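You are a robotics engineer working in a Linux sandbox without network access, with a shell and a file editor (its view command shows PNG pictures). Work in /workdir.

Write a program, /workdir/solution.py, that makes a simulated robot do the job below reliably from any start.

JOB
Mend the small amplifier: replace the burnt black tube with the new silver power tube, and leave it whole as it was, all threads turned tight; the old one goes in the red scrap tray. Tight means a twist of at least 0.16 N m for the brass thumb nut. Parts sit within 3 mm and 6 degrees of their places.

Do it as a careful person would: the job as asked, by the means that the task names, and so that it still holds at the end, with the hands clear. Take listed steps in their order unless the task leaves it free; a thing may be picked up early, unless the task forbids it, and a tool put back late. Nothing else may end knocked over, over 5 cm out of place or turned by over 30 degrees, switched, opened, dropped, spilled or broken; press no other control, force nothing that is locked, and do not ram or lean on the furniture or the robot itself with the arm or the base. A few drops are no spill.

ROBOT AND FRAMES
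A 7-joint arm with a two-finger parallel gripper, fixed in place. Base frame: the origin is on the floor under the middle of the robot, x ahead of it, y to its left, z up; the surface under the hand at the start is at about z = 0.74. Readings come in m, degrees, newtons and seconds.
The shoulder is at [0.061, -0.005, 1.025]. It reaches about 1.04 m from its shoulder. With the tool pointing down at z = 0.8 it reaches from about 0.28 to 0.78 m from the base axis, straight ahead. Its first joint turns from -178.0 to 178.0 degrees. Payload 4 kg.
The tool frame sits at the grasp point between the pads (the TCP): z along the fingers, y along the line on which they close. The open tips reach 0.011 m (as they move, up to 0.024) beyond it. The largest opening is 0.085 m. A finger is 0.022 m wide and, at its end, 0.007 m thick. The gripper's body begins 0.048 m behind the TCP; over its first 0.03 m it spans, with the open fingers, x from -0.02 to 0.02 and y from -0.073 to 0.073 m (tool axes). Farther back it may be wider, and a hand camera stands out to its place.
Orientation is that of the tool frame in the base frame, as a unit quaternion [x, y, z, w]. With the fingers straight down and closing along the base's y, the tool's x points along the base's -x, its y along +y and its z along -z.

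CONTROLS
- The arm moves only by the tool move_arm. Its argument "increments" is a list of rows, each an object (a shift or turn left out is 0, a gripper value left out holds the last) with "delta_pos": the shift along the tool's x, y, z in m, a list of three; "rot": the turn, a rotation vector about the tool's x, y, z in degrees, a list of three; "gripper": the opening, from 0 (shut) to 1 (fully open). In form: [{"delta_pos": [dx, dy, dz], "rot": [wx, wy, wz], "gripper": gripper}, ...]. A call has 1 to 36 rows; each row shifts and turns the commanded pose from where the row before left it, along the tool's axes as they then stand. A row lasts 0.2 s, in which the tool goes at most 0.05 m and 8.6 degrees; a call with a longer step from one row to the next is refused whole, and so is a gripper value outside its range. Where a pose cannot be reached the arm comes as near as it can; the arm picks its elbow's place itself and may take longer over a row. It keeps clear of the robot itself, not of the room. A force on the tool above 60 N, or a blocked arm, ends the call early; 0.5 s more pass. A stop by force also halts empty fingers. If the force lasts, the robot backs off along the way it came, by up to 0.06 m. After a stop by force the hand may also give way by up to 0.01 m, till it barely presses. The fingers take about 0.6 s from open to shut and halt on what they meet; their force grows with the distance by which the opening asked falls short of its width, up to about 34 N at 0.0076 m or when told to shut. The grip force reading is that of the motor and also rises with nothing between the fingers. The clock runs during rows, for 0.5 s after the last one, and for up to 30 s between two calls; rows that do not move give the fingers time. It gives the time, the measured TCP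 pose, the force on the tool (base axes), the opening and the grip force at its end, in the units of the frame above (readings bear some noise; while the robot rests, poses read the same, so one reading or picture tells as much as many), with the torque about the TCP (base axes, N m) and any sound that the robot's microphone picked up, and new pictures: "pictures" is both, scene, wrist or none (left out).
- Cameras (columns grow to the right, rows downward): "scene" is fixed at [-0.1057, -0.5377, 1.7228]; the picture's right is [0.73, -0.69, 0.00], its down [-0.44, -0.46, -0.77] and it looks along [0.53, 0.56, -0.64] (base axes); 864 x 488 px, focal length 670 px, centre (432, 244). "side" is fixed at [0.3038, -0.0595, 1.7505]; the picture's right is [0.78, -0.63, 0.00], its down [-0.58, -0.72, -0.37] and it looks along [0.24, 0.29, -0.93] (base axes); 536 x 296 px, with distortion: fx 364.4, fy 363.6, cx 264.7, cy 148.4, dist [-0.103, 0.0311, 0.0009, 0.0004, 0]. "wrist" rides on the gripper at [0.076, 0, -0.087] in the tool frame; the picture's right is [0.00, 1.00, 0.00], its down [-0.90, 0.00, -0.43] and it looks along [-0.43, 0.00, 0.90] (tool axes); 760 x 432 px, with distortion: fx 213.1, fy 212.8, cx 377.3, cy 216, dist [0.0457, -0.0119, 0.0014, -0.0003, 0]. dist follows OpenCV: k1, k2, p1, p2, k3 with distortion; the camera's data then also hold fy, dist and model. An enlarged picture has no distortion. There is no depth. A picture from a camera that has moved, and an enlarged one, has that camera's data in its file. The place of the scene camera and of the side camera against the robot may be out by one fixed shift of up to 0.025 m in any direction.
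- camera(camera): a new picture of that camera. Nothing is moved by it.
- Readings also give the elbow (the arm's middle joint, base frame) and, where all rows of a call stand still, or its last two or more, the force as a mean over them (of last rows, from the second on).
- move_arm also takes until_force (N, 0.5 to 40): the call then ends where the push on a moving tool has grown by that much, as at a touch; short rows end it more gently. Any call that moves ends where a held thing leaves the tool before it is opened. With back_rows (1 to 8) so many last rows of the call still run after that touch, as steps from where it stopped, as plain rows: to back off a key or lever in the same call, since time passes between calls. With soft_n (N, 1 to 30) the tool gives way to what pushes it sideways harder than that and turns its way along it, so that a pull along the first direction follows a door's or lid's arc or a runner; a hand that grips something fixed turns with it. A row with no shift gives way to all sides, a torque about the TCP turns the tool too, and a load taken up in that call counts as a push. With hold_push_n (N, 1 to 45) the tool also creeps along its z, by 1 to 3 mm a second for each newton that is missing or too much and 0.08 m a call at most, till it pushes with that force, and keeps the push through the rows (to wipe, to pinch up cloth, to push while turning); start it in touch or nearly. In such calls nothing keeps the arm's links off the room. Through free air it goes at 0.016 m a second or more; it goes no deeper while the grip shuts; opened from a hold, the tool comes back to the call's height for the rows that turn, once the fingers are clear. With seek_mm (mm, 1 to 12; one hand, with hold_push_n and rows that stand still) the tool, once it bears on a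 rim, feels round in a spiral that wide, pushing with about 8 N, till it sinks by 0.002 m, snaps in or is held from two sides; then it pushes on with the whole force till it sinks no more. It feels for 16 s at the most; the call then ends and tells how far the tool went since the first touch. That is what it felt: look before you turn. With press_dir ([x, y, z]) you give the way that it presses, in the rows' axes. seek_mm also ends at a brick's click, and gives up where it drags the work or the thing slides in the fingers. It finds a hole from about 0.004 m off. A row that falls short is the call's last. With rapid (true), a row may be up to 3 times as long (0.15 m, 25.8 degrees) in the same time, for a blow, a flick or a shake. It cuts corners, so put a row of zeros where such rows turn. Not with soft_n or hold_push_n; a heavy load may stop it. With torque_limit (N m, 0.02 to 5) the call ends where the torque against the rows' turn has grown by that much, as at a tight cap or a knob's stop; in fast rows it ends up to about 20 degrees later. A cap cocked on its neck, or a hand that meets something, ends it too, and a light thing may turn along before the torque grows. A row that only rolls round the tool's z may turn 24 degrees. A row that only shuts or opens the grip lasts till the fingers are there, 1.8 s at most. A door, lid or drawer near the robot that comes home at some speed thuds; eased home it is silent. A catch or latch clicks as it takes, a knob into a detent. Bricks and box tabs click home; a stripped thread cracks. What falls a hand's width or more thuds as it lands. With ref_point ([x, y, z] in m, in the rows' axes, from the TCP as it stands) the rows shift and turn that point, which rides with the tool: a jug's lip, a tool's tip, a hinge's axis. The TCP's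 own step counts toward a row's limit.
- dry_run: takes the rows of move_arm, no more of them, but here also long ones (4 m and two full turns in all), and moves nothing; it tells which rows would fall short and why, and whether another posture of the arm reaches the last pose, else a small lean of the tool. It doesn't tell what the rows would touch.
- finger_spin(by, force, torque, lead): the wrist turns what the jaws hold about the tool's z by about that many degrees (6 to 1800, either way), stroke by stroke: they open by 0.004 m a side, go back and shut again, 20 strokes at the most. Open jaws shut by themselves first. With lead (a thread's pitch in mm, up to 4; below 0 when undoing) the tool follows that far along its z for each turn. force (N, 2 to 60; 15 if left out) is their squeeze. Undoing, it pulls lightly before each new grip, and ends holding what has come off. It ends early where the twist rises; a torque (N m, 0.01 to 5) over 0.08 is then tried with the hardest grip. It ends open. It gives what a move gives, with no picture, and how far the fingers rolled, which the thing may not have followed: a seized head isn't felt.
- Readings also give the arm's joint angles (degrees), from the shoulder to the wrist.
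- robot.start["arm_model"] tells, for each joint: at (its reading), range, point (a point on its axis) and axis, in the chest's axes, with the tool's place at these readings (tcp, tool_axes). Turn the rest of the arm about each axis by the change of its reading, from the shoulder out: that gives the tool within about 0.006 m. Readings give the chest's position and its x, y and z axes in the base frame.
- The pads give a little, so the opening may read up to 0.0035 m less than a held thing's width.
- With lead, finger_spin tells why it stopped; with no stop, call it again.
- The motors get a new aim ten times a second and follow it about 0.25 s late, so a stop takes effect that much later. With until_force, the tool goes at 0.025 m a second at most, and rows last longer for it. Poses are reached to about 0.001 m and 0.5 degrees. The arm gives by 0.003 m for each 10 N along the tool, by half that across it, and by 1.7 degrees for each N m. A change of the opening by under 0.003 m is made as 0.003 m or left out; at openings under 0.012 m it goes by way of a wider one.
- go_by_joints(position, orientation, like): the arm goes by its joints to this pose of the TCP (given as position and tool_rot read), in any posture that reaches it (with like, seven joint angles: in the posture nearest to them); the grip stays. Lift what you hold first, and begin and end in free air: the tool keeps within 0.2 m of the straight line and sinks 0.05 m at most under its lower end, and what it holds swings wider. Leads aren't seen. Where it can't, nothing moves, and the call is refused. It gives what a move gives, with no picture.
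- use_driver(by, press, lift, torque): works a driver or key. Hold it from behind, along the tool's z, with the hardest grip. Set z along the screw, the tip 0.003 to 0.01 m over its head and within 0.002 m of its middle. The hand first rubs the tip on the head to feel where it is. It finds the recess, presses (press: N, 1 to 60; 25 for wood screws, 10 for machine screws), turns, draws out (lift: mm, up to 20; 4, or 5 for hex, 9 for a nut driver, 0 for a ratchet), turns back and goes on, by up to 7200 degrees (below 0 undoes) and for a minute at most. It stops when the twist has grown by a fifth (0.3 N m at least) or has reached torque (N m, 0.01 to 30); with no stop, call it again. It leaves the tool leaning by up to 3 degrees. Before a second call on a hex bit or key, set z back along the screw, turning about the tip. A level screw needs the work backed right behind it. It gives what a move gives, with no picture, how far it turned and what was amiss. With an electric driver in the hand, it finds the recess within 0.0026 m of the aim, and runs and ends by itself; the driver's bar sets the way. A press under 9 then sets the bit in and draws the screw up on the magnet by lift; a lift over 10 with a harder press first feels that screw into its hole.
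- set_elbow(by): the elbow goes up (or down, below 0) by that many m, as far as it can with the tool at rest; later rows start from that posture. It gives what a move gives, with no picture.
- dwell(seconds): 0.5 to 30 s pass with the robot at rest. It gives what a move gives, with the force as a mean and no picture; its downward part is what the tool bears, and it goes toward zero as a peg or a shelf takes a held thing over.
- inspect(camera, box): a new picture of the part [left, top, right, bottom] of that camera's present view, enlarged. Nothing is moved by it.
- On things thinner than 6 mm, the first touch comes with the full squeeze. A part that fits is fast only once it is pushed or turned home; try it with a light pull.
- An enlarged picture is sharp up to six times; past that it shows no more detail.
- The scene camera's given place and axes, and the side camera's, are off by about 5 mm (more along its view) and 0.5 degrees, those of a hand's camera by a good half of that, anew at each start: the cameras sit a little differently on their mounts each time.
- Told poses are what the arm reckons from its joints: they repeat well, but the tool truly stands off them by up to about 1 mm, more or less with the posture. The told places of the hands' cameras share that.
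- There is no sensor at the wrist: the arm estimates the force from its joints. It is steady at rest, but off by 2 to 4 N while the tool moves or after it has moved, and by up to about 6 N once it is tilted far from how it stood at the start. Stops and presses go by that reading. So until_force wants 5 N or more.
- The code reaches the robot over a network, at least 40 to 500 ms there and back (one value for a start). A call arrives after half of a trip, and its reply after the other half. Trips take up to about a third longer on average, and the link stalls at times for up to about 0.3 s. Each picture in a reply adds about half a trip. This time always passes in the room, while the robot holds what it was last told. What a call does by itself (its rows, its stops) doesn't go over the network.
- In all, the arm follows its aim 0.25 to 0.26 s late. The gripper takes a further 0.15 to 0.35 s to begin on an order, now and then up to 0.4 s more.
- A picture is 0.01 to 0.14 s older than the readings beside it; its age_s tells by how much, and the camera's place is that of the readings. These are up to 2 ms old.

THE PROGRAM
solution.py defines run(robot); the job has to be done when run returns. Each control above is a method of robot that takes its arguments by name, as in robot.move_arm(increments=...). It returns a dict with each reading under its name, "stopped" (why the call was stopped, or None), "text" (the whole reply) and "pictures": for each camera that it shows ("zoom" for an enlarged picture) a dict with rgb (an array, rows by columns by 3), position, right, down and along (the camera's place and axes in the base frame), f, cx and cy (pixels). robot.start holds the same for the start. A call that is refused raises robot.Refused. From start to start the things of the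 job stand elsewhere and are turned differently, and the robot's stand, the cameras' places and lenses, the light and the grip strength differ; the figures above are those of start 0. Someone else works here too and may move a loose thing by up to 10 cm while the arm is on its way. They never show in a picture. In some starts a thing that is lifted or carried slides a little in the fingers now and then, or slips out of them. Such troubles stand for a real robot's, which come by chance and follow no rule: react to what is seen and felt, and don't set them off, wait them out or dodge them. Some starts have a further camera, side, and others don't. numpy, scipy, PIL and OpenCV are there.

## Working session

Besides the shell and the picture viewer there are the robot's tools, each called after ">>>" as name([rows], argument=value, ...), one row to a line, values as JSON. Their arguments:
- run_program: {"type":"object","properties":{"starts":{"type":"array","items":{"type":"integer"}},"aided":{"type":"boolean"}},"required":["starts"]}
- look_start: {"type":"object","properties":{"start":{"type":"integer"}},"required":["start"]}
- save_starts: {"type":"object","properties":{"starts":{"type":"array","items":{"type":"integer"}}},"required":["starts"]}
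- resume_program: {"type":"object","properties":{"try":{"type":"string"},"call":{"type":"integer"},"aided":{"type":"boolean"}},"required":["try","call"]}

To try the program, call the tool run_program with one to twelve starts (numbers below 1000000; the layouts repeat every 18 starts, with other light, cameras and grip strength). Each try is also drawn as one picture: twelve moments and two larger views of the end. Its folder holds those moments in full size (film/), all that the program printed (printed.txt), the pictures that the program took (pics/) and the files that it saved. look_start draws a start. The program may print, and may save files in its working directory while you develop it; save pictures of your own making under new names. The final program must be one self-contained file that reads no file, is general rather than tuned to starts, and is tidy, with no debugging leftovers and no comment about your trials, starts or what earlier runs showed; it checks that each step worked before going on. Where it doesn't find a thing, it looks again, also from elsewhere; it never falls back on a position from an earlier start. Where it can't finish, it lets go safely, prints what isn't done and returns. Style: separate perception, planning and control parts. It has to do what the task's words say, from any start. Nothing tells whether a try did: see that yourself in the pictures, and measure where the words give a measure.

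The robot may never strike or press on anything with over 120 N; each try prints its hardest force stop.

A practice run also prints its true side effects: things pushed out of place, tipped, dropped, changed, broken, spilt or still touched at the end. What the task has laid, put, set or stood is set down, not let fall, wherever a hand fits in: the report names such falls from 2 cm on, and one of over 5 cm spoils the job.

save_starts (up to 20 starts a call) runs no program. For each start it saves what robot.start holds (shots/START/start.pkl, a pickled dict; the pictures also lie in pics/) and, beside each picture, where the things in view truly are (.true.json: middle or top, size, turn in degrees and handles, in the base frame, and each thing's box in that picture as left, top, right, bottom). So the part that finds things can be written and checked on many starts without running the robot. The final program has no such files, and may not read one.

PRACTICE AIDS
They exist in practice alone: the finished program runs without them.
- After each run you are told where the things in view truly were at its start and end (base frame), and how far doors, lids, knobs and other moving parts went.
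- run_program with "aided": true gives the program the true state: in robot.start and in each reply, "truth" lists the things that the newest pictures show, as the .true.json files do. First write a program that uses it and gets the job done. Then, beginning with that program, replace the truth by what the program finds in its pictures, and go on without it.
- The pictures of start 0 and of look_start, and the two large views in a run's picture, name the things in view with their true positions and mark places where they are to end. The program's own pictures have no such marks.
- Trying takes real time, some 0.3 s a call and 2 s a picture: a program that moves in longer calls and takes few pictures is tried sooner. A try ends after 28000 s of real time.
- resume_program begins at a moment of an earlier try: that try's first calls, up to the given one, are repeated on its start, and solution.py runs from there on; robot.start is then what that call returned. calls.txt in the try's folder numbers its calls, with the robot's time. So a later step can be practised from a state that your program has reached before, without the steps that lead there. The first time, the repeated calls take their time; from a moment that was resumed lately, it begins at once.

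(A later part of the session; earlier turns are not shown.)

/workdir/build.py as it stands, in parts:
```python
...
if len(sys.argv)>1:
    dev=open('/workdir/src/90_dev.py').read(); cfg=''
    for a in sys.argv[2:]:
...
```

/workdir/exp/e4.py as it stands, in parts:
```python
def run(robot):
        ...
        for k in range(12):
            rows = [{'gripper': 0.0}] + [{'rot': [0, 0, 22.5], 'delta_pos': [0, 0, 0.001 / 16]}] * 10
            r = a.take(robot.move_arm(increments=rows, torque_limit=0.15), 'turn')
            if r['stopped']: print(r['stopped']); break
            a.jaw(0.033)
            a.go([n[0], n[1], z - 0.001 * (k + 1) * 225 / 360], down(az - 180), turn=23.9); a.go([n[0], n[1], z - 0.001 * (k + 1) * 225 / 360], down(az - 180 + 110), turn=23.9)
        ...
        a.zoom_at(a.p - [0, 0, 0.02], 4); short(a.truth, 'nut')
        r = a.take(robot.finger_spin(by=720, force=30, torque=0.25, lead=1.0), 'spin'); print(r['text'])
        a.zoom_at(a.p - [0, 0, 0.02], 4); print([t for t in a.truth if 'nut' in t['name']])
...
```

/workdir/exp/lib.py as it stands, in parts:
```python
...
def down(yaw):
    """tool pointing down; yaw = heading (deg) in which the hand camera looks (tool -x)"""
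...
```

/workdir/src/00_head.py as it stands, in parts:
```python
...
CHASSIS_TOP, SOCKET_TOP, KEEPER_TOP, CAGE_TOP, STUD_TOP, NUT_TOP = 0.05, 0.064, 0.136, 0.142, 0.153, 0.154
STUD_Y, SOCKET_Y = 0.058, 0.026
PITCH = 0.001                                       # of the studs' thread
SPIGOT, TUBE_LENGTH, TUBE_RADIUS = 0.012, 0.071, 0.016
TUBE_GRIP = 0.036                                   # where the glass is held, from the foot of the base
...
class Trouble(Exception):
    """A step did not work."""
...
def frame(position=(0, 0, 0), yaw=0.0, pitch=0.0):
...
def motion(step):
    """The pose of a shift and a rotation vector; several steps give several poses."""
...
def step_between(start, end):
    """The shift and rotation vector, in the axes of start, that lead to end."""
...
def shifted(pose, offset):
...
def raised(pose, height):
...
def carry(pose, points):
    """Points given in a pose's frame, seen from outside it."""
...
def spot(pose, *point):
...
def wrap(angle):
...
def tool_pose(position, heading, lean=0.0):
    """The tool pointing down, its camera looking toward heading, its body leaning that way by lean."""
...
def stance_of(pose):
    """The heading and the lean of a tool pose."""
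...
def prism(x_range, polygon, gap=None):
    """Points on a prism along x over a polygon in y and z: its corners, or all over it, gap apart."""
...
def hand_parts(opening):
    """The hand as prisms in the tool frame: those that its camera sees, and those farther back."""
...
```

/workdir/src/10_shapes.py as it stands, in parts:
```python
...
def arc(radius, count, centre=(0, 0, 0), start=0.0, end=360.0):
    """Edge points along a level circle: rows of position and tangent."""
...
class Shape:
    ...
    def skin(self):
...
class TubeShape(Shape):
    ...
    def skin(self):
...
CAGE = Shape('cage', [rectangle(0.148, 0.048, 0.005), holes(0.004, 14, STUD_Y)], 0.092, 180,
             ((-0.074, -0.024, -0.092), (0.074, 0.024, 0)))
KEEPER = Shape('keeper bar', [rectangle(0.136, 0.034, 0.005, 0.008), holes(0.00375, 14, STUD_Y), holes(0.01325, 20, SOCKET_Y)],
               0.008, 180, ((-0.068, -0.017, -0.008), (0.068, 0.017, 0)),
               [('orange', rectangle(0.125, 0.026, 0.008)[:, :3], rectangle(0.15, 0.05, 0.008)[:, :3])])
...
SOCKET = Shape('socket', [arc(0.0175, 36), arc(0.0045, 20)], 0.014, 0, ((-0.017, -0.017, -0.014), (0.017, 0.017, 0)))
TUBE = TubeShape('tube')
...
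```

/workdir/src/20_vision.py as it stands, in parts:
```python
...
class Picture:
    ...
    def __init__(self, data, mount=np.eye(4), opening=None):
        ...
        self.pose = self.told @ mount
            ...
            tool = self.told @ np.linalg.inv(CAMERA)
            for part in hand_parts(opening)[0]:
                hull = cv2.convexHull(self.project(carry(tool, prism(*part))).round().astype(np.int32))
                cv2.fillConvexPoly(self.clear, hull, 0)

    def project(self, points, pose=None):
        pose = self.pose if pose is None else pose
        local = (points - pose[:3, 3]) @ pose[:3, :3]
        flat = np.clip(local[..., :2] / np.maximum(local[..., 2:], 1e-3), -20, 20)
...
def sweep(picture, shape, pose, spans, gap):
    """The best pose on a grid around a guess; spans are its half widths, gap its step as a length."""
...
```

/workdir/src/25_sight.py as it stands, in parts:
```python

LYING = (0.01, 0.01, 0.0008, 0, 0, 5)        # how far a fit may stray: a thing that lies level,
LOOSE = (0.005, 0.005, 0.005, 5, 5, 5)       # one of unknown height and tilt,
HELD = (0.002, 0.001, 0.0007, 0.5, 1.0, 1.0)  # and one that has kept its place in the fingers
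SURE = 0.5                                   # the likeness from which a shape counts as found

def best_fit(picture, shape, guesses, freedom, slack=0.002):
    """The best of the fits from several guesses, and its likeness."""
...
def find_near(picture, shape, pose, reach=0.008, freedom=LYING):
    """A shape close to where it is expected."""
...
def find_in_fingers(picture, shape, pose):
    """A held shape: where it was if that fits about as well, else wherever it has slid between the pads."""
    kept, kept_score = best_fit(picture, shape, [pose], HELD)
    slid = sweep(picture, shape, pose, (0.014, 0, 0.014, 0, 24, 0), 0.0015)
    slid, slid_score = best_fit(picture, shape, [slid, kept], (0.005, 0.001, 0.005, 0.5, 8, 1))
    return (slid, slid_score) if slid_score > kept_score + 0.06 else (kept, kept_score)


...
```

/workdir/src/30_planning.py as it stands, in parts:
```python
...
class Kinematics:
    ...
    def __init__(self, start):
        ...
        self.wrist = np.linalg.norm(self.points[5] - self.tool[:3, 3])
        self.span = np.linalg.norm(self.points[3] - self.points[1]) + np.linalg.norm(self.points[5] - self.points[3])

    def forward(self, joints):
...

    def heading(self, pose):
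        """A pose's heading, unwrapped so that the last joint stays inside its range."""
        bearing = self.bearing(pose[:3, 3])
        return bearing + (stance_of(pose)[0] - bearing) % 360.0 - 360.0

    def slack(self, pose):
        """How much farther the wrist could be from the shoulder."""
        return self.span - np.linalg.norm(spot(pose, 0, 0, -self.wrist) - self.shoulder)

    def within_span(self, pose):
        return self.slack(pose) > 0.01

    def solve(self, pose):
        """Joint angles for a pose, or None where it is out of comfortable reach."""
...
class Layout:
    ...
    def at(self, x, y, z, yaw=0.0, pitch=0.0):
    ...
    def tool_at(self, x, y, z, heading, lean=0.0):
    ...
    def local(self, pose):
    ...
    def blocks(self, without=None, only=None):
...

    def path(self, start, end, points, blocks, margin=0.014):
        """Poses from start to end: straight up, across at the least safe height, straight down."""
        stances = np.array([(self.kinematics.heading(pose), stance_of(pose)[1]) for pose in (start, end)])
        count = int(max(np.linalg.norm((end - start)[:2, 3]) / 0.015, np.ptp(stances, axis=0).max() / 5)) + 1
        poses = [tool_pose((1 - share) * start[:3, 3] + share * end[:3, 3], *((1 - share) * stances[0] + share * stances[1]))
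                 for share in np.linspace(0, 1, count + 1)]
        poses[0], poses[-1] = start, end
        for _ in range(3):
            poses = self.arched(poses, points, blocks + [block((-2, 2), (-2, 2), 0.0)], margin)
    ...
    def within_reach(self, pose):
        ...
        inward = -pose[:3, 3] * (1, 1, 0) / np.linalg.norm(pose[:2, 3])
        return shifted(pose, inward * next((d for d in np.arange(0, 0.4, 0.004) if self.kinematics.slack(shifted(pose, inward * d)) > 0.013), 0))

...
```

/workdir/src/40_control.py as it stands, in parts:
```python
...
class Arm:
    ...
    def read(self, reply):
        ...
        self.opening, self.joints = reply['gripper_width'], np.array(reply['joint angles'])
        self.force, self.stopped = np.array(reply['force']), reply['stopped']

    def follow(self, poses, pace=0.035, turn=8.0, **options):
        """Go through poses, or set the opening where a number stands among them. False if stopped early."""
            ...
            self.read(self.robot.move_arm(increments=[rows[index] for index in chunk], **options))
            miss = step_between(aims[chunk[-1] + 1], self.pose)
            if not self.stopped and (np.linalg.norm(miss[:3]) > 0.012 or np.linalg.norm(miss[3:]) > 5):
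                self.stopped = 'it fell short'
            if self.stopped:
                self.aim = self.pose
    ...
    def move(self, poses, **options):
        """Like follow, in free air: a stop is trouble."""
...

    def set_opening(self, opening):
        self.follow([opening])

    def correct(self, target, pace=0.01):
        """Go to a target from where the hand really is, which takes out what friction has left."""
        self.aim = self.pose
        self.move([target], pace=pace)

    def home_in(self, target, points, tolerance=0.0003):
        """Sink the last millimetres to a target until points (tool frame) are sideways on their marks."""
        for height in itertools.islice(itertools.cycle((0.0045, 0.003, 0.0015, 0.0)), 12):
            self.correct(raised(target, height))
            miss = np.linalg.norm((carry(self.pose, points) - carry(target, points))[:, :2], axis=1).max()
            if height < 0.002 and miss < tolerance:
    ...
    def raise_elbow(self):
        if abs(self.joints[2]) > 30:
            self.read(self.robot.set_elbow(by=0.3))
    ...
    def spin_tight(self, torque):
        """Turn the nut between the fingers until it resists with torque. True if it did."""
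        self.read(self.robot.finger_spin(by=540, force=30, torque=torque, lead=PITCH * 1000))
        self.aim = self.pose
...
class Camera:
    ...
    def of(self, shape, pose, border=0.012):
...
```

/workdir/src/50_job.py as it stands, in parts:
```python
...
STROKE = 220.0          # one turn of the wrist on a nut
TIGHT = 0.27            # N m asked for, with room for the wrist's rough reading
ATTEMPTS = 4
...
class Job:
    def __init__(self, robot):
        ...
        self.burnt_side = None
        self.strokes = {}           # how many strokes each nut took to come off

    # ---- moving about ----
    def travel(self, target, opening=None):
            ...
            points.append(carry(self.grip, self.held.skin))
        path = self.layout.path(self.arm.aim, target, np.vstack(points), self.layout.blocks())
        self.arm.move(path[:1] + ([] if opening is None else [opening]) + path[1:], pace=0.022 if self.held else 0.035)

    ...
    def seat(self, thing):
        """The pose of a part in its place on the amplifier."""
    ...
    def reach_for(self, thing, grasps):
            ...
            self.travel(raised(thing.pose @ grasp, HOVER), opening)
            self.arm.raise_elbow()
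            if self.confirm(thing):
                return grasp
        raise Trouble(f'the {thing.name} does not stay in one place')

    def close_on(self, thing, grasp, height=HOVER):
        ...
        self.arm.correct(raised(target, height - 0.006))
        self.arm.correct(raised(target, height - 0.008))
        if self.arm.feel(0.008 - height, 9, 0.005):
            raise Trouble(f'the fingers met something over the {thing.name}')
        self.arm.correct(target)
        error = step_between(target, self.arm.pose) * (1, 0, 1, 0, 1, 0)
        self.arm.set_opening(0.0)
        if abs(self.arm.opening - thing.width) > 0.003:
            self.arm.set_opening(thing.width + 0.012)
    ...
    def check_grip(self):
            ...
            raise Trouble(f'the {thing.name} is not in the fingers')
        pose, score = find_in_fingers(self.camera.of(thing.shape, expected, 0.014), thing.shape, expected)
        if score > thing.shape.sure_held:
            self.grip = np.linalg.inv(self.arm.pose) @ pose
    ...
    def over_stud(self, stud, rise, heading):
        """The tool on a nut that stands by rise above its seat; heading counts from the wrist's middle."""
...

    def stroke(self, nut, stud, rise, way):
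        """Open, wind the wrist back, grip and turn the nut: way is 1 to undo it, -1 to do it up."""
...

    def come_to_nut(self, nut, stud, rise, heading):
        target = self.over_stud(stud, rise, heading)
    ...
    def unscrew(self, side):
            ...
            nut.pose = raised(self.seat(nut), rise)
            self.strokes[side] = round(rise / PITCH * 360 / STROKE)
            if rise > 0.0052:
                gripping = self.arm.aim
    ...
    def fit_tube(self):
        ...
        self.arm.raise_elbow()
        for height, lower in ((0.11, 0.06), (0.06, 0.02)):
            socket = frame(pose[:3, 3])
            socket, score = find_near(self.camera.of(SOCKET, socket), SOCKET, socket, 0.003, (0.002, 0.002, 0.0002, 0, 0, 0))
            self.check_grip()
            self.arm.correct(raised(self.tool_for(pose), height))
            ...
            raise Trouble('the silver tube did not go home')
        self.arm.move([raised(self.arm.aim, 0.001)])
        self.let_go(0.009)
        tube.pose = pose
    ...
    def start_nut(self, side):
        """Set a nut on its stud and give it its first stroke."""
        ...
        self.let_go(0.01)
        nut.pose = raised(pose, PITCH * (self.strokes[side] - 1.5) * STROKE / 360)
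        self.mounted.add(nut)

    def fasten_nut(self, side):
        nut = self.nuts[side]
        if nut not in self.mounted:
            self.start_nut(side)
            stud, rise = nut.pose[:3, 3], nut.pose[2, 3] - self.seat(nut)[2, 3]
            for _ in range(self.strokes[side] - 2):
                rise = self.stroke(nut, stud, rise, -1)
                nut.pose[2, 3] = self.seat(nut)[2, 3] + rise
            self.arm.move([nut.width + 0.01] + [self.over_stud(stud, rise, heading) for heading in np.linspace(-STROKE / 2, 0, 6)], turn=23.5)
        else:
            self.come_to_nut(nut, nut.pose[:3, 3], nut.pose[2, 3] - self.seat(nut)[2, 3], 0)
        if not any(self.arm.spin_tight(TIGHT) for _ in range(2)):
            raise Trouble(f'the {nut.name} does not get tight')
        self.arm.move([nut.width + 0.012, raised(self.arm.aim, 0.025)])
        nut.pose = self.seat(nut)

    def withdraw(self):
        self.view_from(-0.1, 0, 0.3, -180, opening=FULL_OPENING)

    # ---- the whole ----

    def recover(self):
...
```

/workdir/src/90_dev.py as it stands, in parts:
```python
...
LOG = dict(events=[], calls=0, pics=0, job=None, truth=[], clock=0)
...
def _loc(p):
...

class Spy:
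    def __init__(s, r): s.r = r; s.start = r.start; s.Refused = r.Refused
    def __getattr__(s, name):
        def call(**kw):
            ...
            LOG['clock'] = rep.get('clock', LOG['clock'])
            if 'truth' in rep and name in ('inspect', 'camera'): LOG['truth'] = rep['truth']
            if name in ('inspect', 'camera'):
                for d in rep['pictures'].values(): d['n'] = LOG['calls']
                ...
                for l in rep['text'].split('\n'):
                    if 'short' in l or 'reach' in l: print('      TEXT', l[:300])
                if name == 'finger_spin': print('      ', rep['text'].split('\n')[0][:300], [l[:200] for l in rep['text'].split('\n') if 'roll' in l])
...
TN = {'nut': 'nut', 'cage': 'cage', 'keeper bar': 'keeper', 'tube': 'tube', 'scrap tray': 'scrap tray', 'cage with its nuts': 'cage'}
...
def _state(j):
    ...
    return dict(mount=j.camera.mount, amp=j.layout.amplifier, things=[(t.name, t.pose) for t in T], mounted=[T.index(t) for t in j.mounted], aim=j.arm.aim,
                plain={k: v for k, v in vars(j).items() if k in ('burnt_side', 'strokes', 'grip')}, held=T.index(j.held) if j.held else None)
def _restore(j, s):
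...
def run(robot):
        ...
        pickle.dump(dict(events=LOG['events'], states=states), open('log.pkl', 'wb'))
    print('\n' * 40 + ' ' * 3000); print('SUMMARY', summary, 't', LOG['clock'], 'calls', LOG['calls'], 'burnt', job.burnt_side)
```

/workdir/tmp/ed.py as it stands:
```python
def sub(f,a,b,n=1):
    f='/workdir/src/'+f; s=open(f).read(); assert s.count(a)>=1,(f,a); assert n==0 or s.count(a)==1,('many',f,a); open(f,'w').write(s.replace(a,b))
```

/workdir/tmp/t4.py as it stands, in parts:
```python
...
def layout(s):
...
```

View /workdir/tmp/a.png

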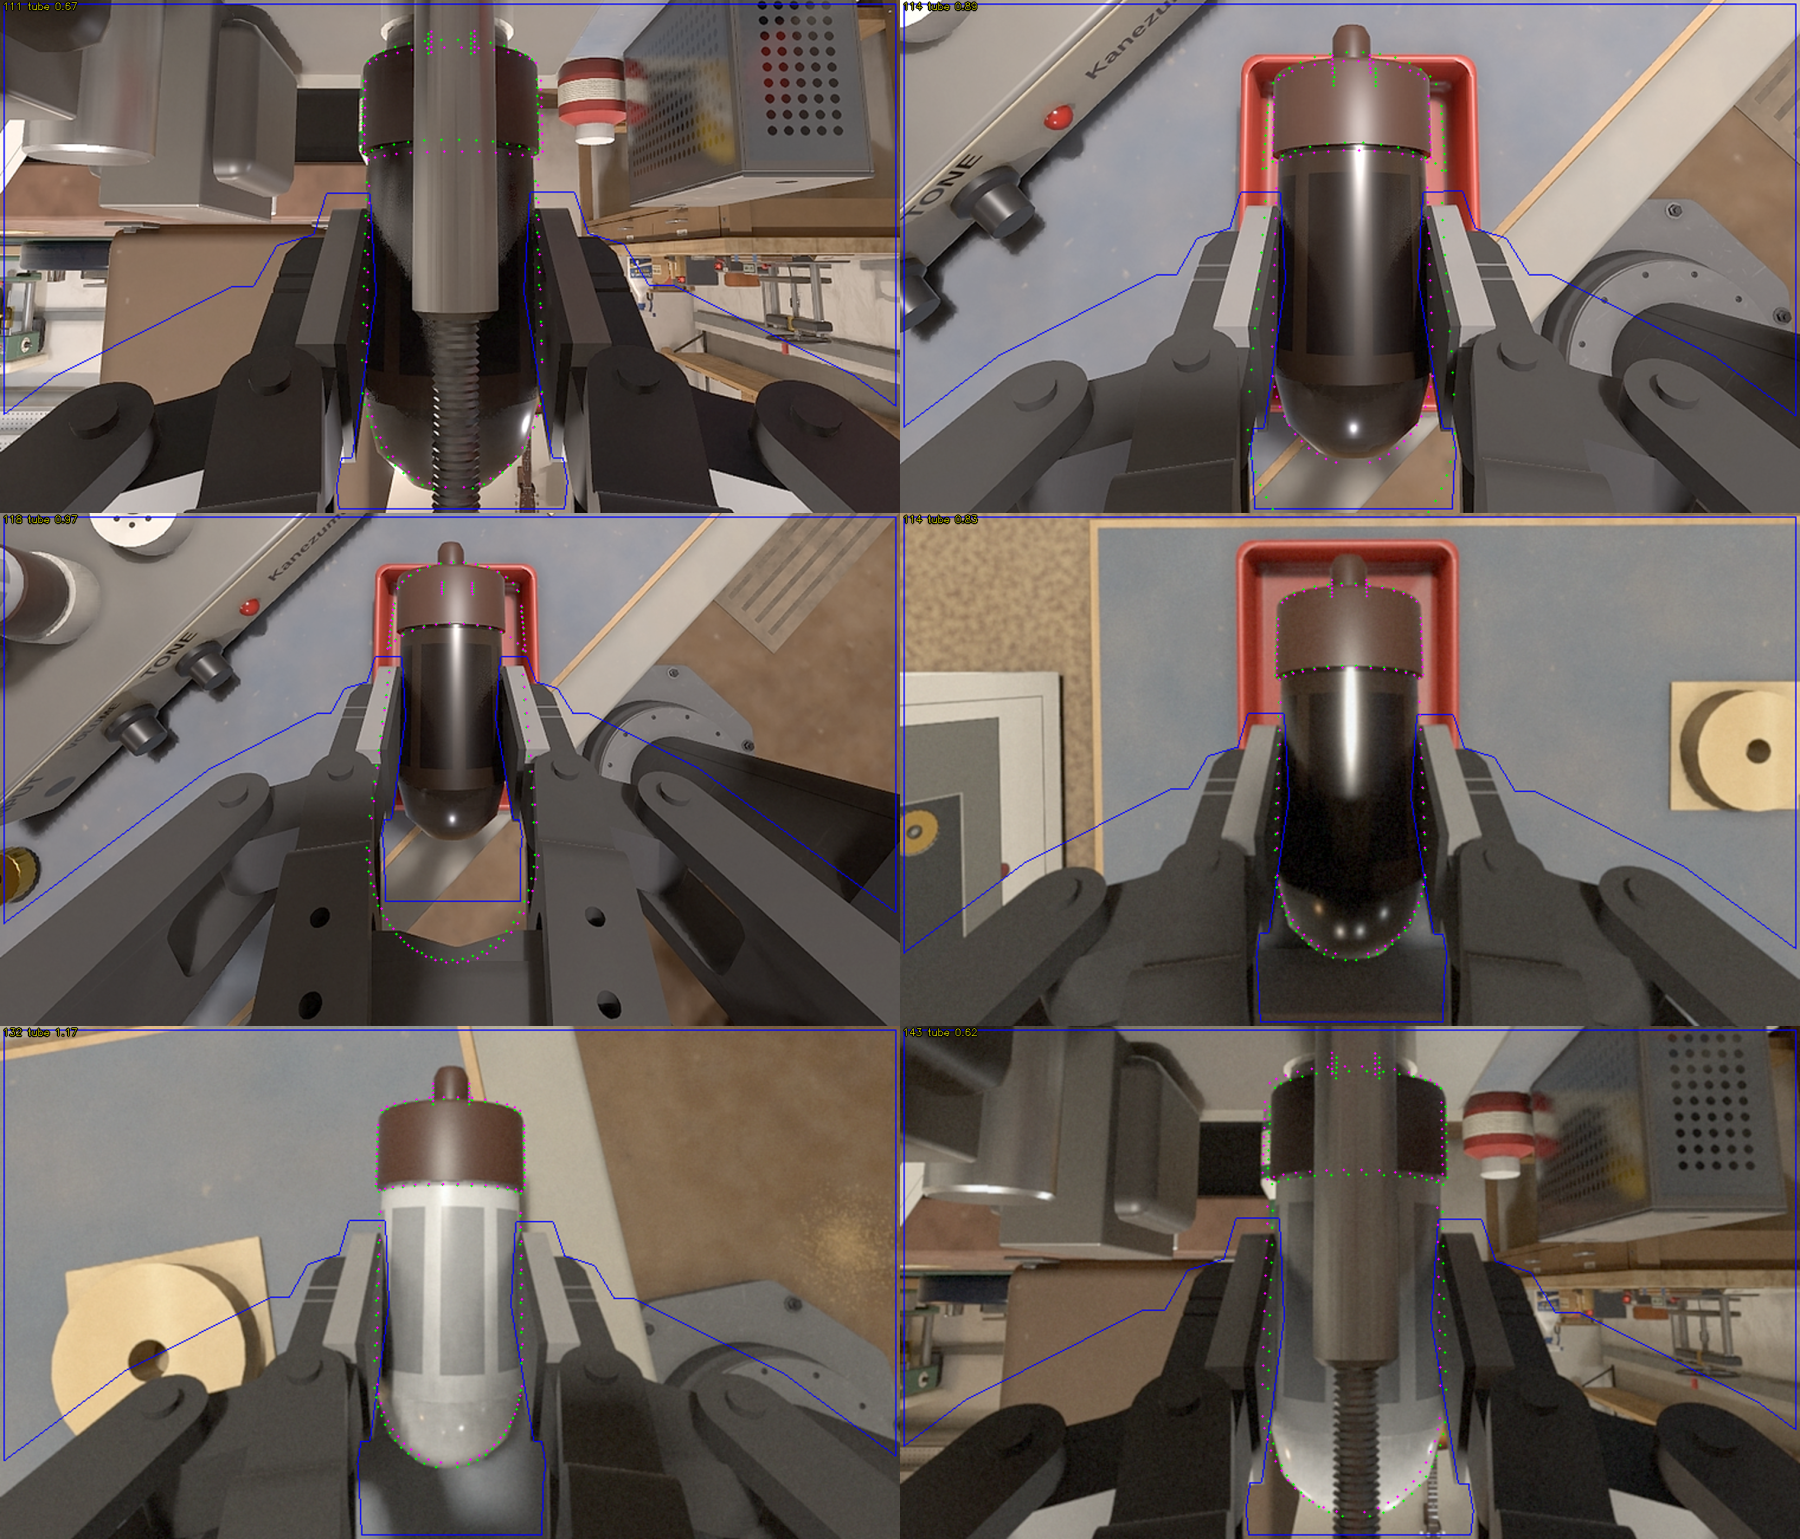

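```bash
cd /workdir; python3 - <<'E'
exec(open('tmp/ed.py').read())
# --- planning
sub('30_planning.py','''    def heading(self, pose):
        """A pose's heading, unwrapped so that the last joint stays inside its range."""
        bearing = self.bearing(pose[:3, 3])
        return bearing + (stance_of(pose)[0] - bearing) % 360.0 - 360.0
''','''    def heading(self, pose, roll=0.0):
        """A pose's heading, unwrapped so that the last joint is as near to roll as can be."""
        middle = self.bearing(pose[:3, 3]) - 180.0 + roll
        return middle + wrap(stance_of(pose)[0] - middle)
''')
sub('30_planning.py','''        self.span = np.linalg.norm(self.points[3] - self.points[1]) + np.linalg.norm(self.points[5] - self.points[3])
''','''        self.upper, self.fore = np.linalg.norm(np.diff(self.points[[1, 3, 5]], axis=0), axis=1)
''')
sub('30_planning.py','''        return self.span - np.linalg.norm(spot(pose, 0, 0, -self.wrist) - self.shoulder)

    def within_span(self, pose):
        return self.slack(pose) > 0.01
''','''        return self.upper + self.fore - np.linalg.norm(spot(pose, 0, 0, -self.wrist) - self.shoulder)

    def bend(self, pose):
        """The angle between the forearm and the tool."""
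        line = spot(pose, 0, 0, -self.wrist) - self.shoulder
        length, level = np.linalg.norm(line), np.linalg.norm(line[:2])
        dip = np.arccos(min((self.fore ** 2 + length ** 2 - self.upper ** 2) / (2 * self.fore * length), 1)) - np.arctan2(line[2], level)
        return np.degrees(np.arccos(np.r_[line[:2] / level * np.cos(dip), -np.sin(dip)] @ pose[:3, 2]))

    def within_span(self, pose, spare=0.0):
        return self.slack(pose) > 0.01 + 0.003 * spare and self.bend(pose) < self.limits[5, 1] - 6 - spare
''')
sub('30_planning.py','''    def path(self, start, end, points, blocks, margin=0.014):
        """Poses from start to end: straight up, across at the least safe height, straight down."""
        stances = np.array([(self.kinematics.heading(pose), stance_of(pose)[1]) for pose in (start, end)])
        count = int(max(np.linalg.norm((end - start)[:2, 3]) / 0.015, np.ptp(stances, axis=0).max() / 5)) + 1
        poses = [tool_pose((1 - share) * start[:3, 3] + share * end[:3, 3], *((1 - share) * stances[0] + share * stances[1]))
                 for share in np.linspace(0, 1, count + 1)]
        poses[0], poses[-1] = start, end
''','''    def path(self, start, roll, end, points, blocks, margin=0.014):
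        """Poses from start to end: straight up, across at the least safe height, straight down.

        roll is the last joint's angle at the start. The hand stands upright for a wide turn.
        """
        stances = [(self.kinematics.heading(start, roll), stance_of(start)[1]), (self.kinematics.heading(end), stance_of(end)[1])]
        (first, _), (last, _) = stances
        if abs(last - first) > 45:
            stances[1:1] = [(first + np.sign(last - first) * 15, 0.0), (last - np.sign(last - first) * 15, 0.0)]
        turned = np.r_[0, np.cumsum(np.linalg.norm(np.diff(stances, axis=0), axis=1) + 1e-6)]
        count = int(max(np.linalg.norm((end - start)[:2, 3]) / 0.015, turned[-1] / 7)) + 1
        poses = [tool_pose((1 - share) * start[:3, 3] + share * end[:3, 3], *(np.interp(share * turned[-1], turned, angles) for angles in zip(*stances)))
                 for share in np.linspace(0, 1, count + 1)]
        poses[0], poses[-1] = start, end
''')
sub('30_planning.py',"if self.kinematics.slack(shifted(pose, inward * d)) > 0.013), 0))","if self.kinematics.within_span(shifted(pose, inward * d), 1.0)), 0))")
# --- control
sub('40_control.py','''        self.force, self.stopped = np.array(reply['force']), reply['stopped']
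''','''        self.stopped = reply['stopped'] or ('out of reach' if 'out of reach' in reply['text'] else None)
        self.heard = str(reply.get('heard', ''))
''')
sub('40_control.py','''            miss = step_between(aims[chunk[-1] + 1], self.pose)
            if not self.stopped and (np.linalg.norm(miss[:3]) > 0.012 or np.linalg.norm(miss[3:]) > 5):
                self.stopped = 'it fell short'
''','')
sub('40_control.py','''    def set_opening(self, opening):
        self.follow([opening])

    def correct(self, target, pace=0.01):
        """Go to a target from where the hand really is, which takes out what friction has left."""
        self.aim = self.pose
        self.move([target], pace=pace)

    def home_in(self, target, points, tolerance=0.0003):
        """Sink the last millimetres to a target until points (tool frame) are sideways on their marks."""
        for height in itertools.islice(itertools.cycle((0.0045, 0.003, 0.0015, 0.0)), 12):
            self.correct(raised(target, height))
''','''    def shut(self):
        self.follow([0.0])

    def release(self, opening):
        """Open the fingers; the robot then holds the hand where it stands."""
        self.follow([opening])
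        self.aim = self.pose

    def correct(self, target, gain=1.0):
        """Go to a target, taking out a share of the error that friction has left."""
        self.aim = self.aim @ motion(gain * step_between(self.aim, self.pose))
        self.move([target], pace=0.01)

    def home_in(self, target, points, tolerance=0.0005):
        """Sink the last millimetres to a target until points (tool frame) are sideways on their marks."""
        for index, height in enumerate(2 * (0.0045, 0.003, 0.0015, 0.0)):
            self.correct(raised(target, height), 0.4 if index else 0.8)
''')
sub('40_control.py','''        if abs(self.joints[2]) > 30:''','''        if abs(self.joints[2]) > 35:''')
# --- sight
sub('20_vision.py','''            for part in hand_parts(opening)[0]:
                hull = cv2.convexHull(self.project(carry(tool, prism(*part))).round().astype(np.int32))
                cv2.fillConvexPoly(self.clear, hull, 0)
''','''            for part in hand_parts(opening)[0]:
                self.hide(carry(tool, prism(*part)))

    def hide(self, points):
        """Leave out what lies behind the hull of some points."""
        cv2.fillConvexPoly(self.clear, cv2.convexHull(self.project(points).round().astype(np.int32)), 0)
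''')
sub('25_sight.py','''LYING = (0.01, 0.01, 0.0008, 0, 0, 5)        # how far a fit may stray: a thing that lies level,
LOOSE = (0.005, 0.005, 0.005, 5, 5, 5)       # one of unknown height and tilt,
HELD = (0.002, 0.001, 0.0007, 0.5, 1.0, 1.0)  # and one that has kept its place in the fingers
''','''LYING = (0.01, 0.01, 0, 0, 0, 5)             # how far a fit may stray: a thing that lies level,
HELD = (0.002, 0.001, 0, 0, 0, 1.0)          # one that has kept its place in the fingers,
SLID = (0.005, 0.001, 0.005, 0.5, 8, 1)      # and one that has slid between them
''')
sub('25_sight.py','''    slid = sweep(picture, shape, pose, (0.014, 0, 0.014, 0, 24, 0), 0.0015)
    slid, slid_score = best_fit(picture, shape, [slid, kept], (0.005, 0.001, 0.005, 0.5, 8, 1))
    return (slid, slid_score) if slid_score > kept_score + 0.06 else (kept, kept_score)
''','''    guesses = [kept, sweep(picture, shape, pose, (0.014, 0, 0.014, 0, 24, 0), 0.0015)]
    fits = [(kept, kept_score)] + [best_fit(picture, shape, [guess], SLID) for guess in guesses]

    def merit(fit):
        way = np.linalg.norm(carry(fit[0], shape.skin()) - carry(kept, shape.skin()), axis=1).mean()
        return fit[1] - (0.08 + 12 * way if way else 0.0)

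    return max(fits, key=merit)
''')
# --- job
sub('50_job.py','''        path = self.layout.path(self.arm.aim, target, np.vstack(points), self.layout.blocks())
''','''        self.arm.raise_elbow()
        self.arm.aim = self.arm.pose
        path = self.layout.path(self.arm.pose, self.arm.joints[6], target, np.vstack(points), self.layout.blocks())
''')
sub('50_job.py','''        self.arm.correct(raised(target, height - 0.008))
''','''        self.arm.correct(raised(target, height - 0.008), 0.4)
''')
sub('50_job.py','''        self.arm.correct(target)
        error = step_between(target, self.arm.pose) * (1, 0, 1, 0, 1, 0)
        self.arm.set_opening(0.0)
''','''        self.arm.correct(target, 0.4)
        error = step_between(target, self.arm.pose) * (1, 0, 1, 0, 1, 0)
        self.arm.shut()
''')
sub('50_job.py','self.arm.set_opening(','self.arm.release(',0)
sub('50_job.py','''        pose, score = find_in_fingers(self.camera.of(thing.shape, expected, 0.014), thing.shape, expected)
''','''        picture = self.camera.of(thing.shape, expected, 0.014)
        if thing.shape is TUBE and self.layout.local(expected)[2, 0] > 0.9:
            picture.hide(carry(self.layout.at(0, self.burnt_side * STUD_Y, 0), arc(0.0065, 8, (0, 0, CHASSIS_TOP))[:, :3].repeat(2, 0) + np.tile([(0, 0, 0), (0, 0, 0.105)], (8, 1))))
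        pose, score = find_in_fingers(picture, thing.shape, expected)
''')
s=open('src/50_job.py').read()
a=s.index('    def stroke(self'); b=s.index('    def come_to_nut')
s=s[:a]+'''    def wind(self, nut, stud, rise, heading):
        """Open around a nut and roll the wrist to a heading."""
        self.arm.release(nut.width + 0.01)
        middle = self.layout.kinematics.bearing(stud) - 180
        turn = middle + heading - self.layout.kinematics.heading(self.arm.pose, self.arm.joints[6])
        self.arm.move([self.arm.aim @ frame(yaw=-turn * share) for share in np.linspace(0, 1, int(abs(turn) / 23) + 2)[1:]], turn=23.5)
        self.arm.correct(self.over_stud(stud, rise, heading), 0.7)

    def stroke(self, nut, stud, rise, way):
        """Wind the wrist back, grip and turn the nut: way is 1 to undo it, -1 to do it up."""
        self.wind(nut, stud, rise, -way * STROKE / 2)
        turn = [self.over_stud(stud, rise + way * PITCH * share * STROKE / 360, way * STROKE * (share - 0.5)) for share in np.linspace(0.1, 1, 10)]
        self.arm.move([0.0, *turn], turn=23.5)
        if abs(self.arm.opening - nut.width) > 0.003:
            raise Trouble(f'the fingers lost the {nut.name}')
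        return rise + way * PITCH * STROKE / 360

'''+s[b:]
open('src/50_job.py','w').write(s)
sub('50_job.py','''            self.strokes[side] = round(rise / PITCH * 360 / STROKE)
            if rise > 0.0052:''','''            if rise > THREAD:''')
sub('50_job.py','''        self.strokes = {}           # how many strokes each nut took to come off
''','')
sub('00_head.py','''PITCH = 0.001                                       # of the studs' thread
''','''PITCH, THREAD = 0.001, 0.0056                       # a nut's way per turn, and the least that it goes in all
''')
sub('50_job.py','''        for height, lower in ((0.11, 0.06), (0.06, 0.02)):
            socket = frame(pose[:3, 3])
            socket, score = find_near(self.camera.of(SOCKET, socket), SOCKET, socket, 0.003, (0.002, 0.002, 0.0002, 0, 0, 0))
''','''        for height, lower in ((0.11, 0.06), (0.06, 0.02)):
''')
sub('50_job.py','''        self.arm.move([raised(self.arm.aim, 0.001)])
''','')
sub('50_job.py','''raised(pose, PITCH * (self.strokes[side] - 1.5) * STROKE / 360)''','''raised(pose, THREAD - PITCH * STROKE / 360)''')
s=open('src/50_job.py').read()
a=s.index('    def fasten_nut(self'); b=s.index('    def withdraw')
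s=s[:a]+'''    def fasten_nut(self, side):
        nut = self.nuts[side]
        fresh = nut not in self.mounted
        if fresh:
            self.start_nut(side)
        stud, rise = nut.pose[:3, 3], nut.pose[2, 3] - self.seat(nut)[2, 3]
        if not fresh:
            self.come_to_nut(nut, stud, rise, STROKE / 2)
        while rise > PITCH * STROKE / 360:
            rise = self.stroke(nut, stud, rise, -1)
            nut.pose[2, 3] = self.seat(nut)[2, 3] + rise
        for _ in range(ATTEMPTS):
            self.wind(nut, stud, 0.0005, 90)
            if self.arm.spin_tight(TIGHT):
                break
        else:
            raise Trouble(f'the {nut.name} does not get tight')
        self.arm.move([nut.width + 0.012, raised(self.arm.aim, 0.025)])
        nut.pose = self.seat(nut)

'''+s[b:]
open('src/50_job.py','w').write(s)
sub('40_control.py','by=540, force=30','by=720, force=30')
# --- dev
sub('90_dev.py',"""            if 'truth' in rep and name in ('inspect', 'camera'): LOG['truth'] = rep['truth']
""","""            if 'truth' in rep and name in ('inspect', 'camera'): LOG['truth'] = rep['truth']; _watch(rep['truth'])
""")
sub('90_dev.py',"""class Spy:""","""def _watch(truth):
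    j = LOG['job']; seen = LOG.setdefault('seen', {}); tool = j.arm.pose
    for t in truth:
        if 'centre' not in t: continue
        c = np.array(t['centre']); inhand = spot(np.linalg.inv(tool), *c)
        if j.held and TN[j.held.shape.name] in t['name'] and np.linalg.norm(inhand) < 0.07 and ('cage' in t['name']) == (j.held.shape is CAGE) and ('keeper' in t['name']) == (j.held.shape is KEEPER):
            last = LOG.get('inhand')
            if last and last[0] is j.held and np.linalg.norm(inhand - last[1]) > 0.0025:
                print('    !!SLIDE', t['name'], (inhand - last[1]) * 1000, 'now', inhand * 1000, 'tilt', t.get('tilt'), 'yaw', t['yaw']); LOG.setdefault('notes', []).append(f"slide {j.held.name}@{LOG['calls']}")
            LOG['inhand'] = (j.held, inhand); seen.pop(t['name'], None)
        else:
            old = seen.setdefault(t['name'], [])
            if old and len(old) >= (2 if 'nut' in t['name'] or 'silver' in t['name'] and LOG['step'] > 5 else 1) and min(np.linalg.norm(c - o) for o in old) > 0.015:
                print('    !!MOVED', t['name'], _loc(frame(c))[:3, 3] * 1000, 'was', [_loc(frame(o))[:3, 3] * 1000 for o in old]); LOG.setdefault('notes', []).append(f"moved {t['name'][-10:]}@{LOG['calls']}")
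            old[:] = [o for o in old if np.linalg.norm(c - o) > 0.015] + [c]
    if not j.held: LOG['inhand'] = None

class Spy:""")
sub('90_dev.py',"print('SUMMARY', summary,","print('SUMMARY', summary, LOG.get('notes', ''),")
sub('90_dev.py',"if 'short' in l or 'reach' in l:","if name != 'set_elbow' and ('short' in l or 'reach' in l or 'left' in l or 'slip' in l):")
sub('90_dev.py',"('burnt_side', 'strokes', 'grip')","('burnt_side', 'grip')")
E
python3 build.py dev; cat tmp/t4.py | head -60
```

```text
1554 lines
exec(open('/workdir/tmp/dv.py').read())
def layout(s):
    S=pickle.load(open(f'shots/{s}/start.pkl','rb'))
    T=json.load(open(f'shots/{s}/pics/000_scene.true.json'))['things']; g=lambda n:[t for t in T if t['name']==n][0]
    L=Layout(Kinematics(S)); cg=g('tube cage'); L.amplifier=frame([*cg['centre'][:2],.747],cg['yaw']+90)
    def th(n,sh,w,p): t=Thing(n,sh,w); t.pose=p; L.things.append(t); return t
    tray=th('tray',TRAY,None,frame([*g('scrap')['top'][:2],.777],g('scrap')['yaw']))
    new=th('new',TUBE,.029,frame(g('silver power tube')['centre'],g('silver power tube')['yaw'])@frame((-.0295,0,0)))
    return L,th,tray,new
def loc(L,p): q=L.local(p); return f"({q[0,3]*1000:.0f},{q[1,3]*1000:.0f},{yaw_of(q):.0f})"
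for s in range(18):
    L,th,tray,new=layout(s); t0=time.time(); out=f'{s} '
    tubes=[th('t',TUBE,.029,L.at(0,sg*SOCKET_Y,SOCKET_TOP,-90*sg,-90)) for sg in (1,-1)]
    for sh,w,wish,yaws in ((NUT,.0235,(.01,.15),(-90,90,-180)),(NUT,.0235,(-.05,.15),(-90,90,-180)),(CAGE,.048,(-.13,.17),(-90,0,180,90)),(KEEPER,.0335,(-.01,.23),(180,0,-90,90))):
        t=th('x',sh,w,None); g=GRASPS[sh][0] if sh is not NUT else tool_pose((0,0,.0145),0); t.pose=L.parking(t,np.linalg.inv(g),wish,yaws); out+=loc(L,t.pose)
    for sg,t in zip((1,-1),tubes):
        p=L.socket_place(t,np.linalg.inv(SOCKET_GRASP),sg,.041); out+=' none' if p is None else f" {wrap(stance_of(L.local(p@SOCKET_GRASP))[0]+90*sg):.0f}"
    try:
        p=L.tray_place(tubes[0],np.linalg.inv(SOCKET_GRASP),tray); d=np.linalg.inv(tray.pose)@p; out+=f" tray yaw {yaw_of(d):.0f} tilt {np.degrees(np.arcsin(d[2,0])):.0f} "
    except Trouble as e: out+='NOTRAY '
    g,o=L.grasp(new,GRASPS[TUBE]); out+=f"lean pick {L.grasp(new,[SOCKET_GRASP])[1]} vert {o} "
    if o: out+=loc(L,L.parking(new,np.linalg.inv(g),(-.11,-.12),(180,-135,135,-90,90),SOCKET_GRASP))
    print(out,round(time.time()-t0,1))
```

```bash
cd /workdir; cat >> tmp/t4.py <<'E'
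L,*_=layout(1)
for a in ((-.0854,.0146,.2515,125.6,-31.5),(0,0,.26,180,0),(-.008,.0015,.2456,90,-40),(0,0,.2,90,0)):
    p=L.tool_at(*a); print(L.kinematics.bend(p),L.kinematics.solve(p),L.kinematics.slack(p))
E
python3 tmp/t4.py
```

```text
0 (10,150,-90)(-50,150,-90)(-130,170,-90)(-70,-170,180) 15 0 tray yaw 0 tilt 8 lean pick None vert 0.045 (30,-190,-90) 2.7
1 (10,150,-90)(-50,150,-90)(-130,170,-90)(-130,10,-90) 0 -15 tray yaw 180 tilt 8 lean pick 0.045 vert 0.045 (-110,-110,-135) 1.2
2 (10,150,-90)(-50,150,-90)(-130,170,-90)(-130,10,-90) 0 0 tray yaw -0 tilt 8 lean pick 0.045 vert 0.045 (-110,-110,-135) 1.8
3 (10,150,-90)(-50,150,-90)(-130,170,-90)(-130,10,-90) 0 0 tray yaw 0 tilt 8 lean pick 0.045 vert 0.045 (-110,-110,-135) 1.2
4 (10,150,-90)(-50,150,-90)(-130,170,-90)(-90,-150,-90) 10 -5 tray yaw -0 tilt 8 lean pick 0.045 vert 0.045 (-150,-110,90) 1.7
5 (10,150,-90)(-50,150,-90)(-130,170,-90)(-110,-170,-90) 0 0 tray yaw 0 tilt 8 lean pick None vert 0.045 (-130,-10,-90) 2.2
6 (10,150,-90)(-50,150,-90)(-130,170,-90)(-130,10,-90) 0 0 tray yaw 180 tilt 8 lean pick 0.045 vert 0.045 (-110,-110,-135) 1.0
7 (10,150,-90)(-50,150,-90)(-130,170,-90)(-150,-150,-90) 0 0 tray yaw 180 tilt 8 lean pick None vert 0.045 (-110,-10,-135) 2.1
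8 (10,150,-90)(-50,150,-90)(-130,170,-90)(-130,10,-90) 0 0 tray yaw 180 tilt 8 lean pick 0.045 vert 0.045 (-110,-110,-135) 1.0
9 (10,150,-90)(-50,150,-90)(-130,170,-90)(-90,-150,180) 0 0 tray yaw 0 tilt 8 lean pick None vert 0.045 (-130,-90,90) 1.7
10 (10,150,-90)(-50,150,-90)(-130,170,-90)(-70,-170,180) 0 0 tray yaw -0 tilt 8 lean pick None vert 0.045 (70,-170,-135) 3.0
11 (10,150,-90)(-50,150,-90)(-130,170,-90)(-130,10,-90) 0 0 tray yaw 180 tilt 8 lean pick None vert 0.045 (-110,-110,-135) 0.9
12 (10,150,-90)(-50,150,-90)(-130,170,-90)(-130,10,-90) 0 0 tray yaw -0 tilt 8 lean pick None vert 0.045 (-90,-130,-135) 1.1
13 (10,150,-90)(-50,150,-90)(-130,170,-90)(-130,10,-90) 0 -10 tray yaw 0 tilt 8 lean pick None vert 0.045 (-110,-110,-135) 0.9
14 (10,150,-90)(-50,150,-90)(-130,170,-90)(-130,10,-90) 5 -10 tray yaw 180 tilt 8 lean pick 0.045 vert 0.045 (-110,-110,-135) 0.9
15 (10,150,-90)(-50,150,-90)(-130,170,-90)(-130,10,-90) 5 0 tray yaw 180 tilt 8 lean pick None vert 0.045 (-110,-110,-135) 0.9
16 (10,150,-90)(-50,150,-90)(-130,170,-90)(-130,10,-90) 0 0 tray yaw 180 tilt 8 lean pick None vert 0.045 (-110,-110,-135) 1.1
17 (10,150,-90)(-50,150,-90)(-130,170,-90)(-150,-110,-90) 0 0 tray yaw 0 tilt 8 lean pick None vert 0.045 (-70,-110,-135) 6.7
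119.71897385957793 None 0.015664372667511195
96.39186582795877 [37.58 52.45  0.   31.11  0.   96.44  7.42] 0.026508013648641637
107.89513097099821 [ 21.05  63.95   0.    22.42 -38.14 107.99 -73.54] 0.013848139031979456
85.2367841343405 [ 37.57  52.25   0.    42.48   0.    85.28 -82.57] 0.049019829967746786
```

>>> run_program(starts=[1,2,3,4,5,7,26,28,29,30,31,32], aided=true)

```text
start 1: the program ran to its end; ended at 398 s after 168 calls; force stops 0; side effects: none; picture: runs/011_start1/film.png
truly, at the start (base frame, m): tube cage middle [0.571, 0.395, 0.843], turned -45.0 degrees; silver power tube middle [0.692, 0.183, 0.763], turned -141.0 degrees; brass thumb nut middle [0.53, 0.436, 0.895], turned -45.0 degrees; brass thumb nut middle [0.612, 0.354, 0.895], turned -45.0 degrees; scrap top [0.762, 0.288, 0.751], turned -45.0 degrees; fret wax bottle middle [0.288, 0.536, 0.766], turned -45.0 degrees
truly, at the end (base frame, m): tube keeper bar middle [0.462, 0.336, 0.766], turned 38.0 degrees; tube cage middle [0.36, 0.424, 0.793], turned -45.0 degrees; silver power tube middle [0.552, 0.413, 0.84], turned -45.0 degrees; silver power tube middle [0.688, 0.187, 0.763], turned 134.0 degrees; brass thumb nut middle [0.472, 0.508, 0.753], turned -24.0 degrees; brass thumb nut middle [0.43, 0.467, 0.753], turned -12.0 degrees; burnt black tube middle [0.589, 0.376, 0.84], turned -45.0 degrees; scrap top [0.762, 0.288, 0.751], turned -45.0 degrees; amplifier chassis middle [0.587, 0.41, 0.823], turned -45.0 degrees; blue job board middle [0.571, 0.38, 0.75], turned -45.0 degrees; red scrap tray middle [0.762, 0.288, 0.762], turned -45.0 degrees; amplifier leaflet middle [0.769, 0.578, 0.873], turned -45.0 degrees; fretboard oil bottle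 middle [0.342, 0.589, 0.78], turned -45.0 degrees; string cleaner bottle middle [0.391, 0.639, 0.782], turned -45.0 degrees; fret wax bottle middle [0.288, 0.536, 0.766], turned -45.0 degrees; guitar polish bottle middle [0.444, 0.692, 0.79], turned -45.0 degrees
                                                                                                                                                                                                                                                                                                                                                                                                                                                                                                                                                                                                                                                                                                                                                                                                                                                                                                                                                                                                                                                                                                                                                                                                                                                                                                                                                                                                                                                                                                                                                                                                                                                                                                                                                                                                                                                                                                                                                                                                                                                                                                                                                                                                                       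                                          
SUMMARY ['6:the arm was stopped: stopped in row 6: the held thing left the tool; t', '6:the arm was stopped: stopped in row 13: the held thing left the tool; ', '6:the hand has no room around the keeper bar', '6:the hand has no room around the keeper bar', 'GAVE UP'] ['moved power tube@134'] t 397.9 calls 168 burnt None

start 2: the program ran to its end; ended at 393 s after 179 calls; force stops 0; side effects: am burnt is still touched; picture: runs/011_start2/film.png
truly, at the start (base frame, m): tube cage middle [0.633, 0.025, 0.843], turned -90.0 degrees; silver power tube middle [0.506, -0.151, 0.762], turned 155.0 degrees; brass thumb nut middle [0.633, 0.083, 0.895], turned -90.0 degrees; brass thumb nut middle [0.633, -0.033, 0.895], turned -90.0 degrees; scrap top [0.62, -0.2, 0.752], turned 109.0 degrees; fret wax bottle middle [0.533, 0.325, 0.766], turned -90.0 degrees; fretboard oil bottle middle [0.608, 0.325, 0.78], turned -90.0 degrees; amplifier chassis middle [0.656, 0.025, 0.823], turned -90.0 degrees; string cleaner bottle middle [0.678, 0.325, 0.782], turned -90.0 degrees; blue job board middle [0.623, 0.015, 0.75], turned -90.0 degrees
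truly, at the end (base frame, m): tube keeper bar middle [0.504, 0.035, 0.751], turned -90.0 degrees; tube cage middle [0.504, 0.195, 0.793], turned -90.0 degrees; silver power tube middle [0.632, 0.051, 0.84], turned -90.0 degrees; silver power tube middle [0.506, -0.151, 0.762], turned 155.0 degrees; brass thumb nut middle [0.643, 0.174, 0.753], turned -84.0 degrees; brass thumb nut middle [0.584, 0.175, 0.753], turned -74.0 degrees; burnt black tube middle [0.618, -0.199, 0.767], turned -170.0 degrees; scrap top [0.62, -0.2, 0.752], turned 109.0 degrees; red scrap tray middle [0.62, -0.2, 0.763], turned 109.0 degrees; blue job board middle [0.623, 0.015, 0.75], turned -90.0 degrees; wooden care kit middle [0.598, -0.4, 0.755], turned -90.0 degrees; amplifier chassis middle [0.655, 0.025, 0.823], turned -90.0 degrees; purple polishing cloth middle [0.845, -0.372, 0.761], its own corners [[0.778, -0.396, 0.741], [0.865, -0.467, 0.742], [0.913, -0.38, 0.764], [0.777, -0.31, 0.741]], 18% lying open; amplifier leaflet middle [0.903, 0.015, 0.873], turned -90.0 degrees
                                                                                                                                                                                                                                                                                                                                                                                                                                                                                                                                                                                                                                                                                                                                                                                                                                                                                                                                                                                                                                                                                                                                                                                                                                                                                                                                                                    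                                                                                                                                                                                                                                                                                                                                                                                                                                                                                                                                                                                                                                                                                                                                                                                                                                                                                                                                                   
SUMMARY ['9:the hand has no room around the silver tube', '9:the hand has no room around the silver tube', '9:the hand has no room around the silver tube', '9:the hand has no room around the silver tube', 'GAVE UP'] ['moved power tube@134'] t 392.8 calls 179 burnt -1

start 3: the program ran to its end; ended at 416 s after 183 calls; force stops 0; side effects: none; picture: runs/011_start3/film.png
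truly, at the start (base frame, m): tube cage middle [0.465, 0.359, 0.843], turned -45.0 degrees; silver power tube middle [0.435, 0.152, 0.761], turned -36.0 degrees; brass thumb nut middle [0.424, 0.4, 0.895], turned -45.0 degrees; brass thumb nut middle [0.506, 0.318, 0.895], turned -45.0 degrees; scrap top [0.656, 0.253, 0.751], turned -45.0 degrees
truly, at the end (base frame, m): tube keeper bar middle [0.365, 0.276, 0.751], turned -45.0 degrees; tube cage middle [0.253, 0.39, 0.793], turned -45.0 degrees; silver power tube middle [0.447, 0.379, 0.84], turned -45.0 degrees; silver power tube middle [0.434, 0.153, 0.761], turned -36.0 degrees; brass thumb nut middle [0.366, 0.473, 0.753], turned -28.0 degrees; brass thumb nut middle [0.324, 0.431, 0.753], turned -18.0 degrees; burnt black tube middle [0.653, 0.255, 0.766], turned -143.0 degrees; scrap top [0.656, 0.254, 0.751], turned -45.0 degrees; amplifier chassis middle [0.481, 0.376, 0.823], turned -45.0 degrees; blue job board middle [0.465, 0.346, 0.75], turned -45.0 degrees; red scrap tray middle [0.656, 0.254, 0.762], turned -45.0 degrees; amplifier leaflet middle [0.663, 0.543, 0.873], turned -45.0 degrees; fretboard oil bottle middle [0.235, 0.554, 0.78], turned -45.0 degrees; string cleaner bottle middle [0.285, 0.603, 0.782], turned -45.0 degrees; fret wax bottle middle [0.182, 0.501, 0.766], turned -45.0 degrees; guitar polish bottle middle [0.338, 0.656, 0.79], turned -45.0 degrees
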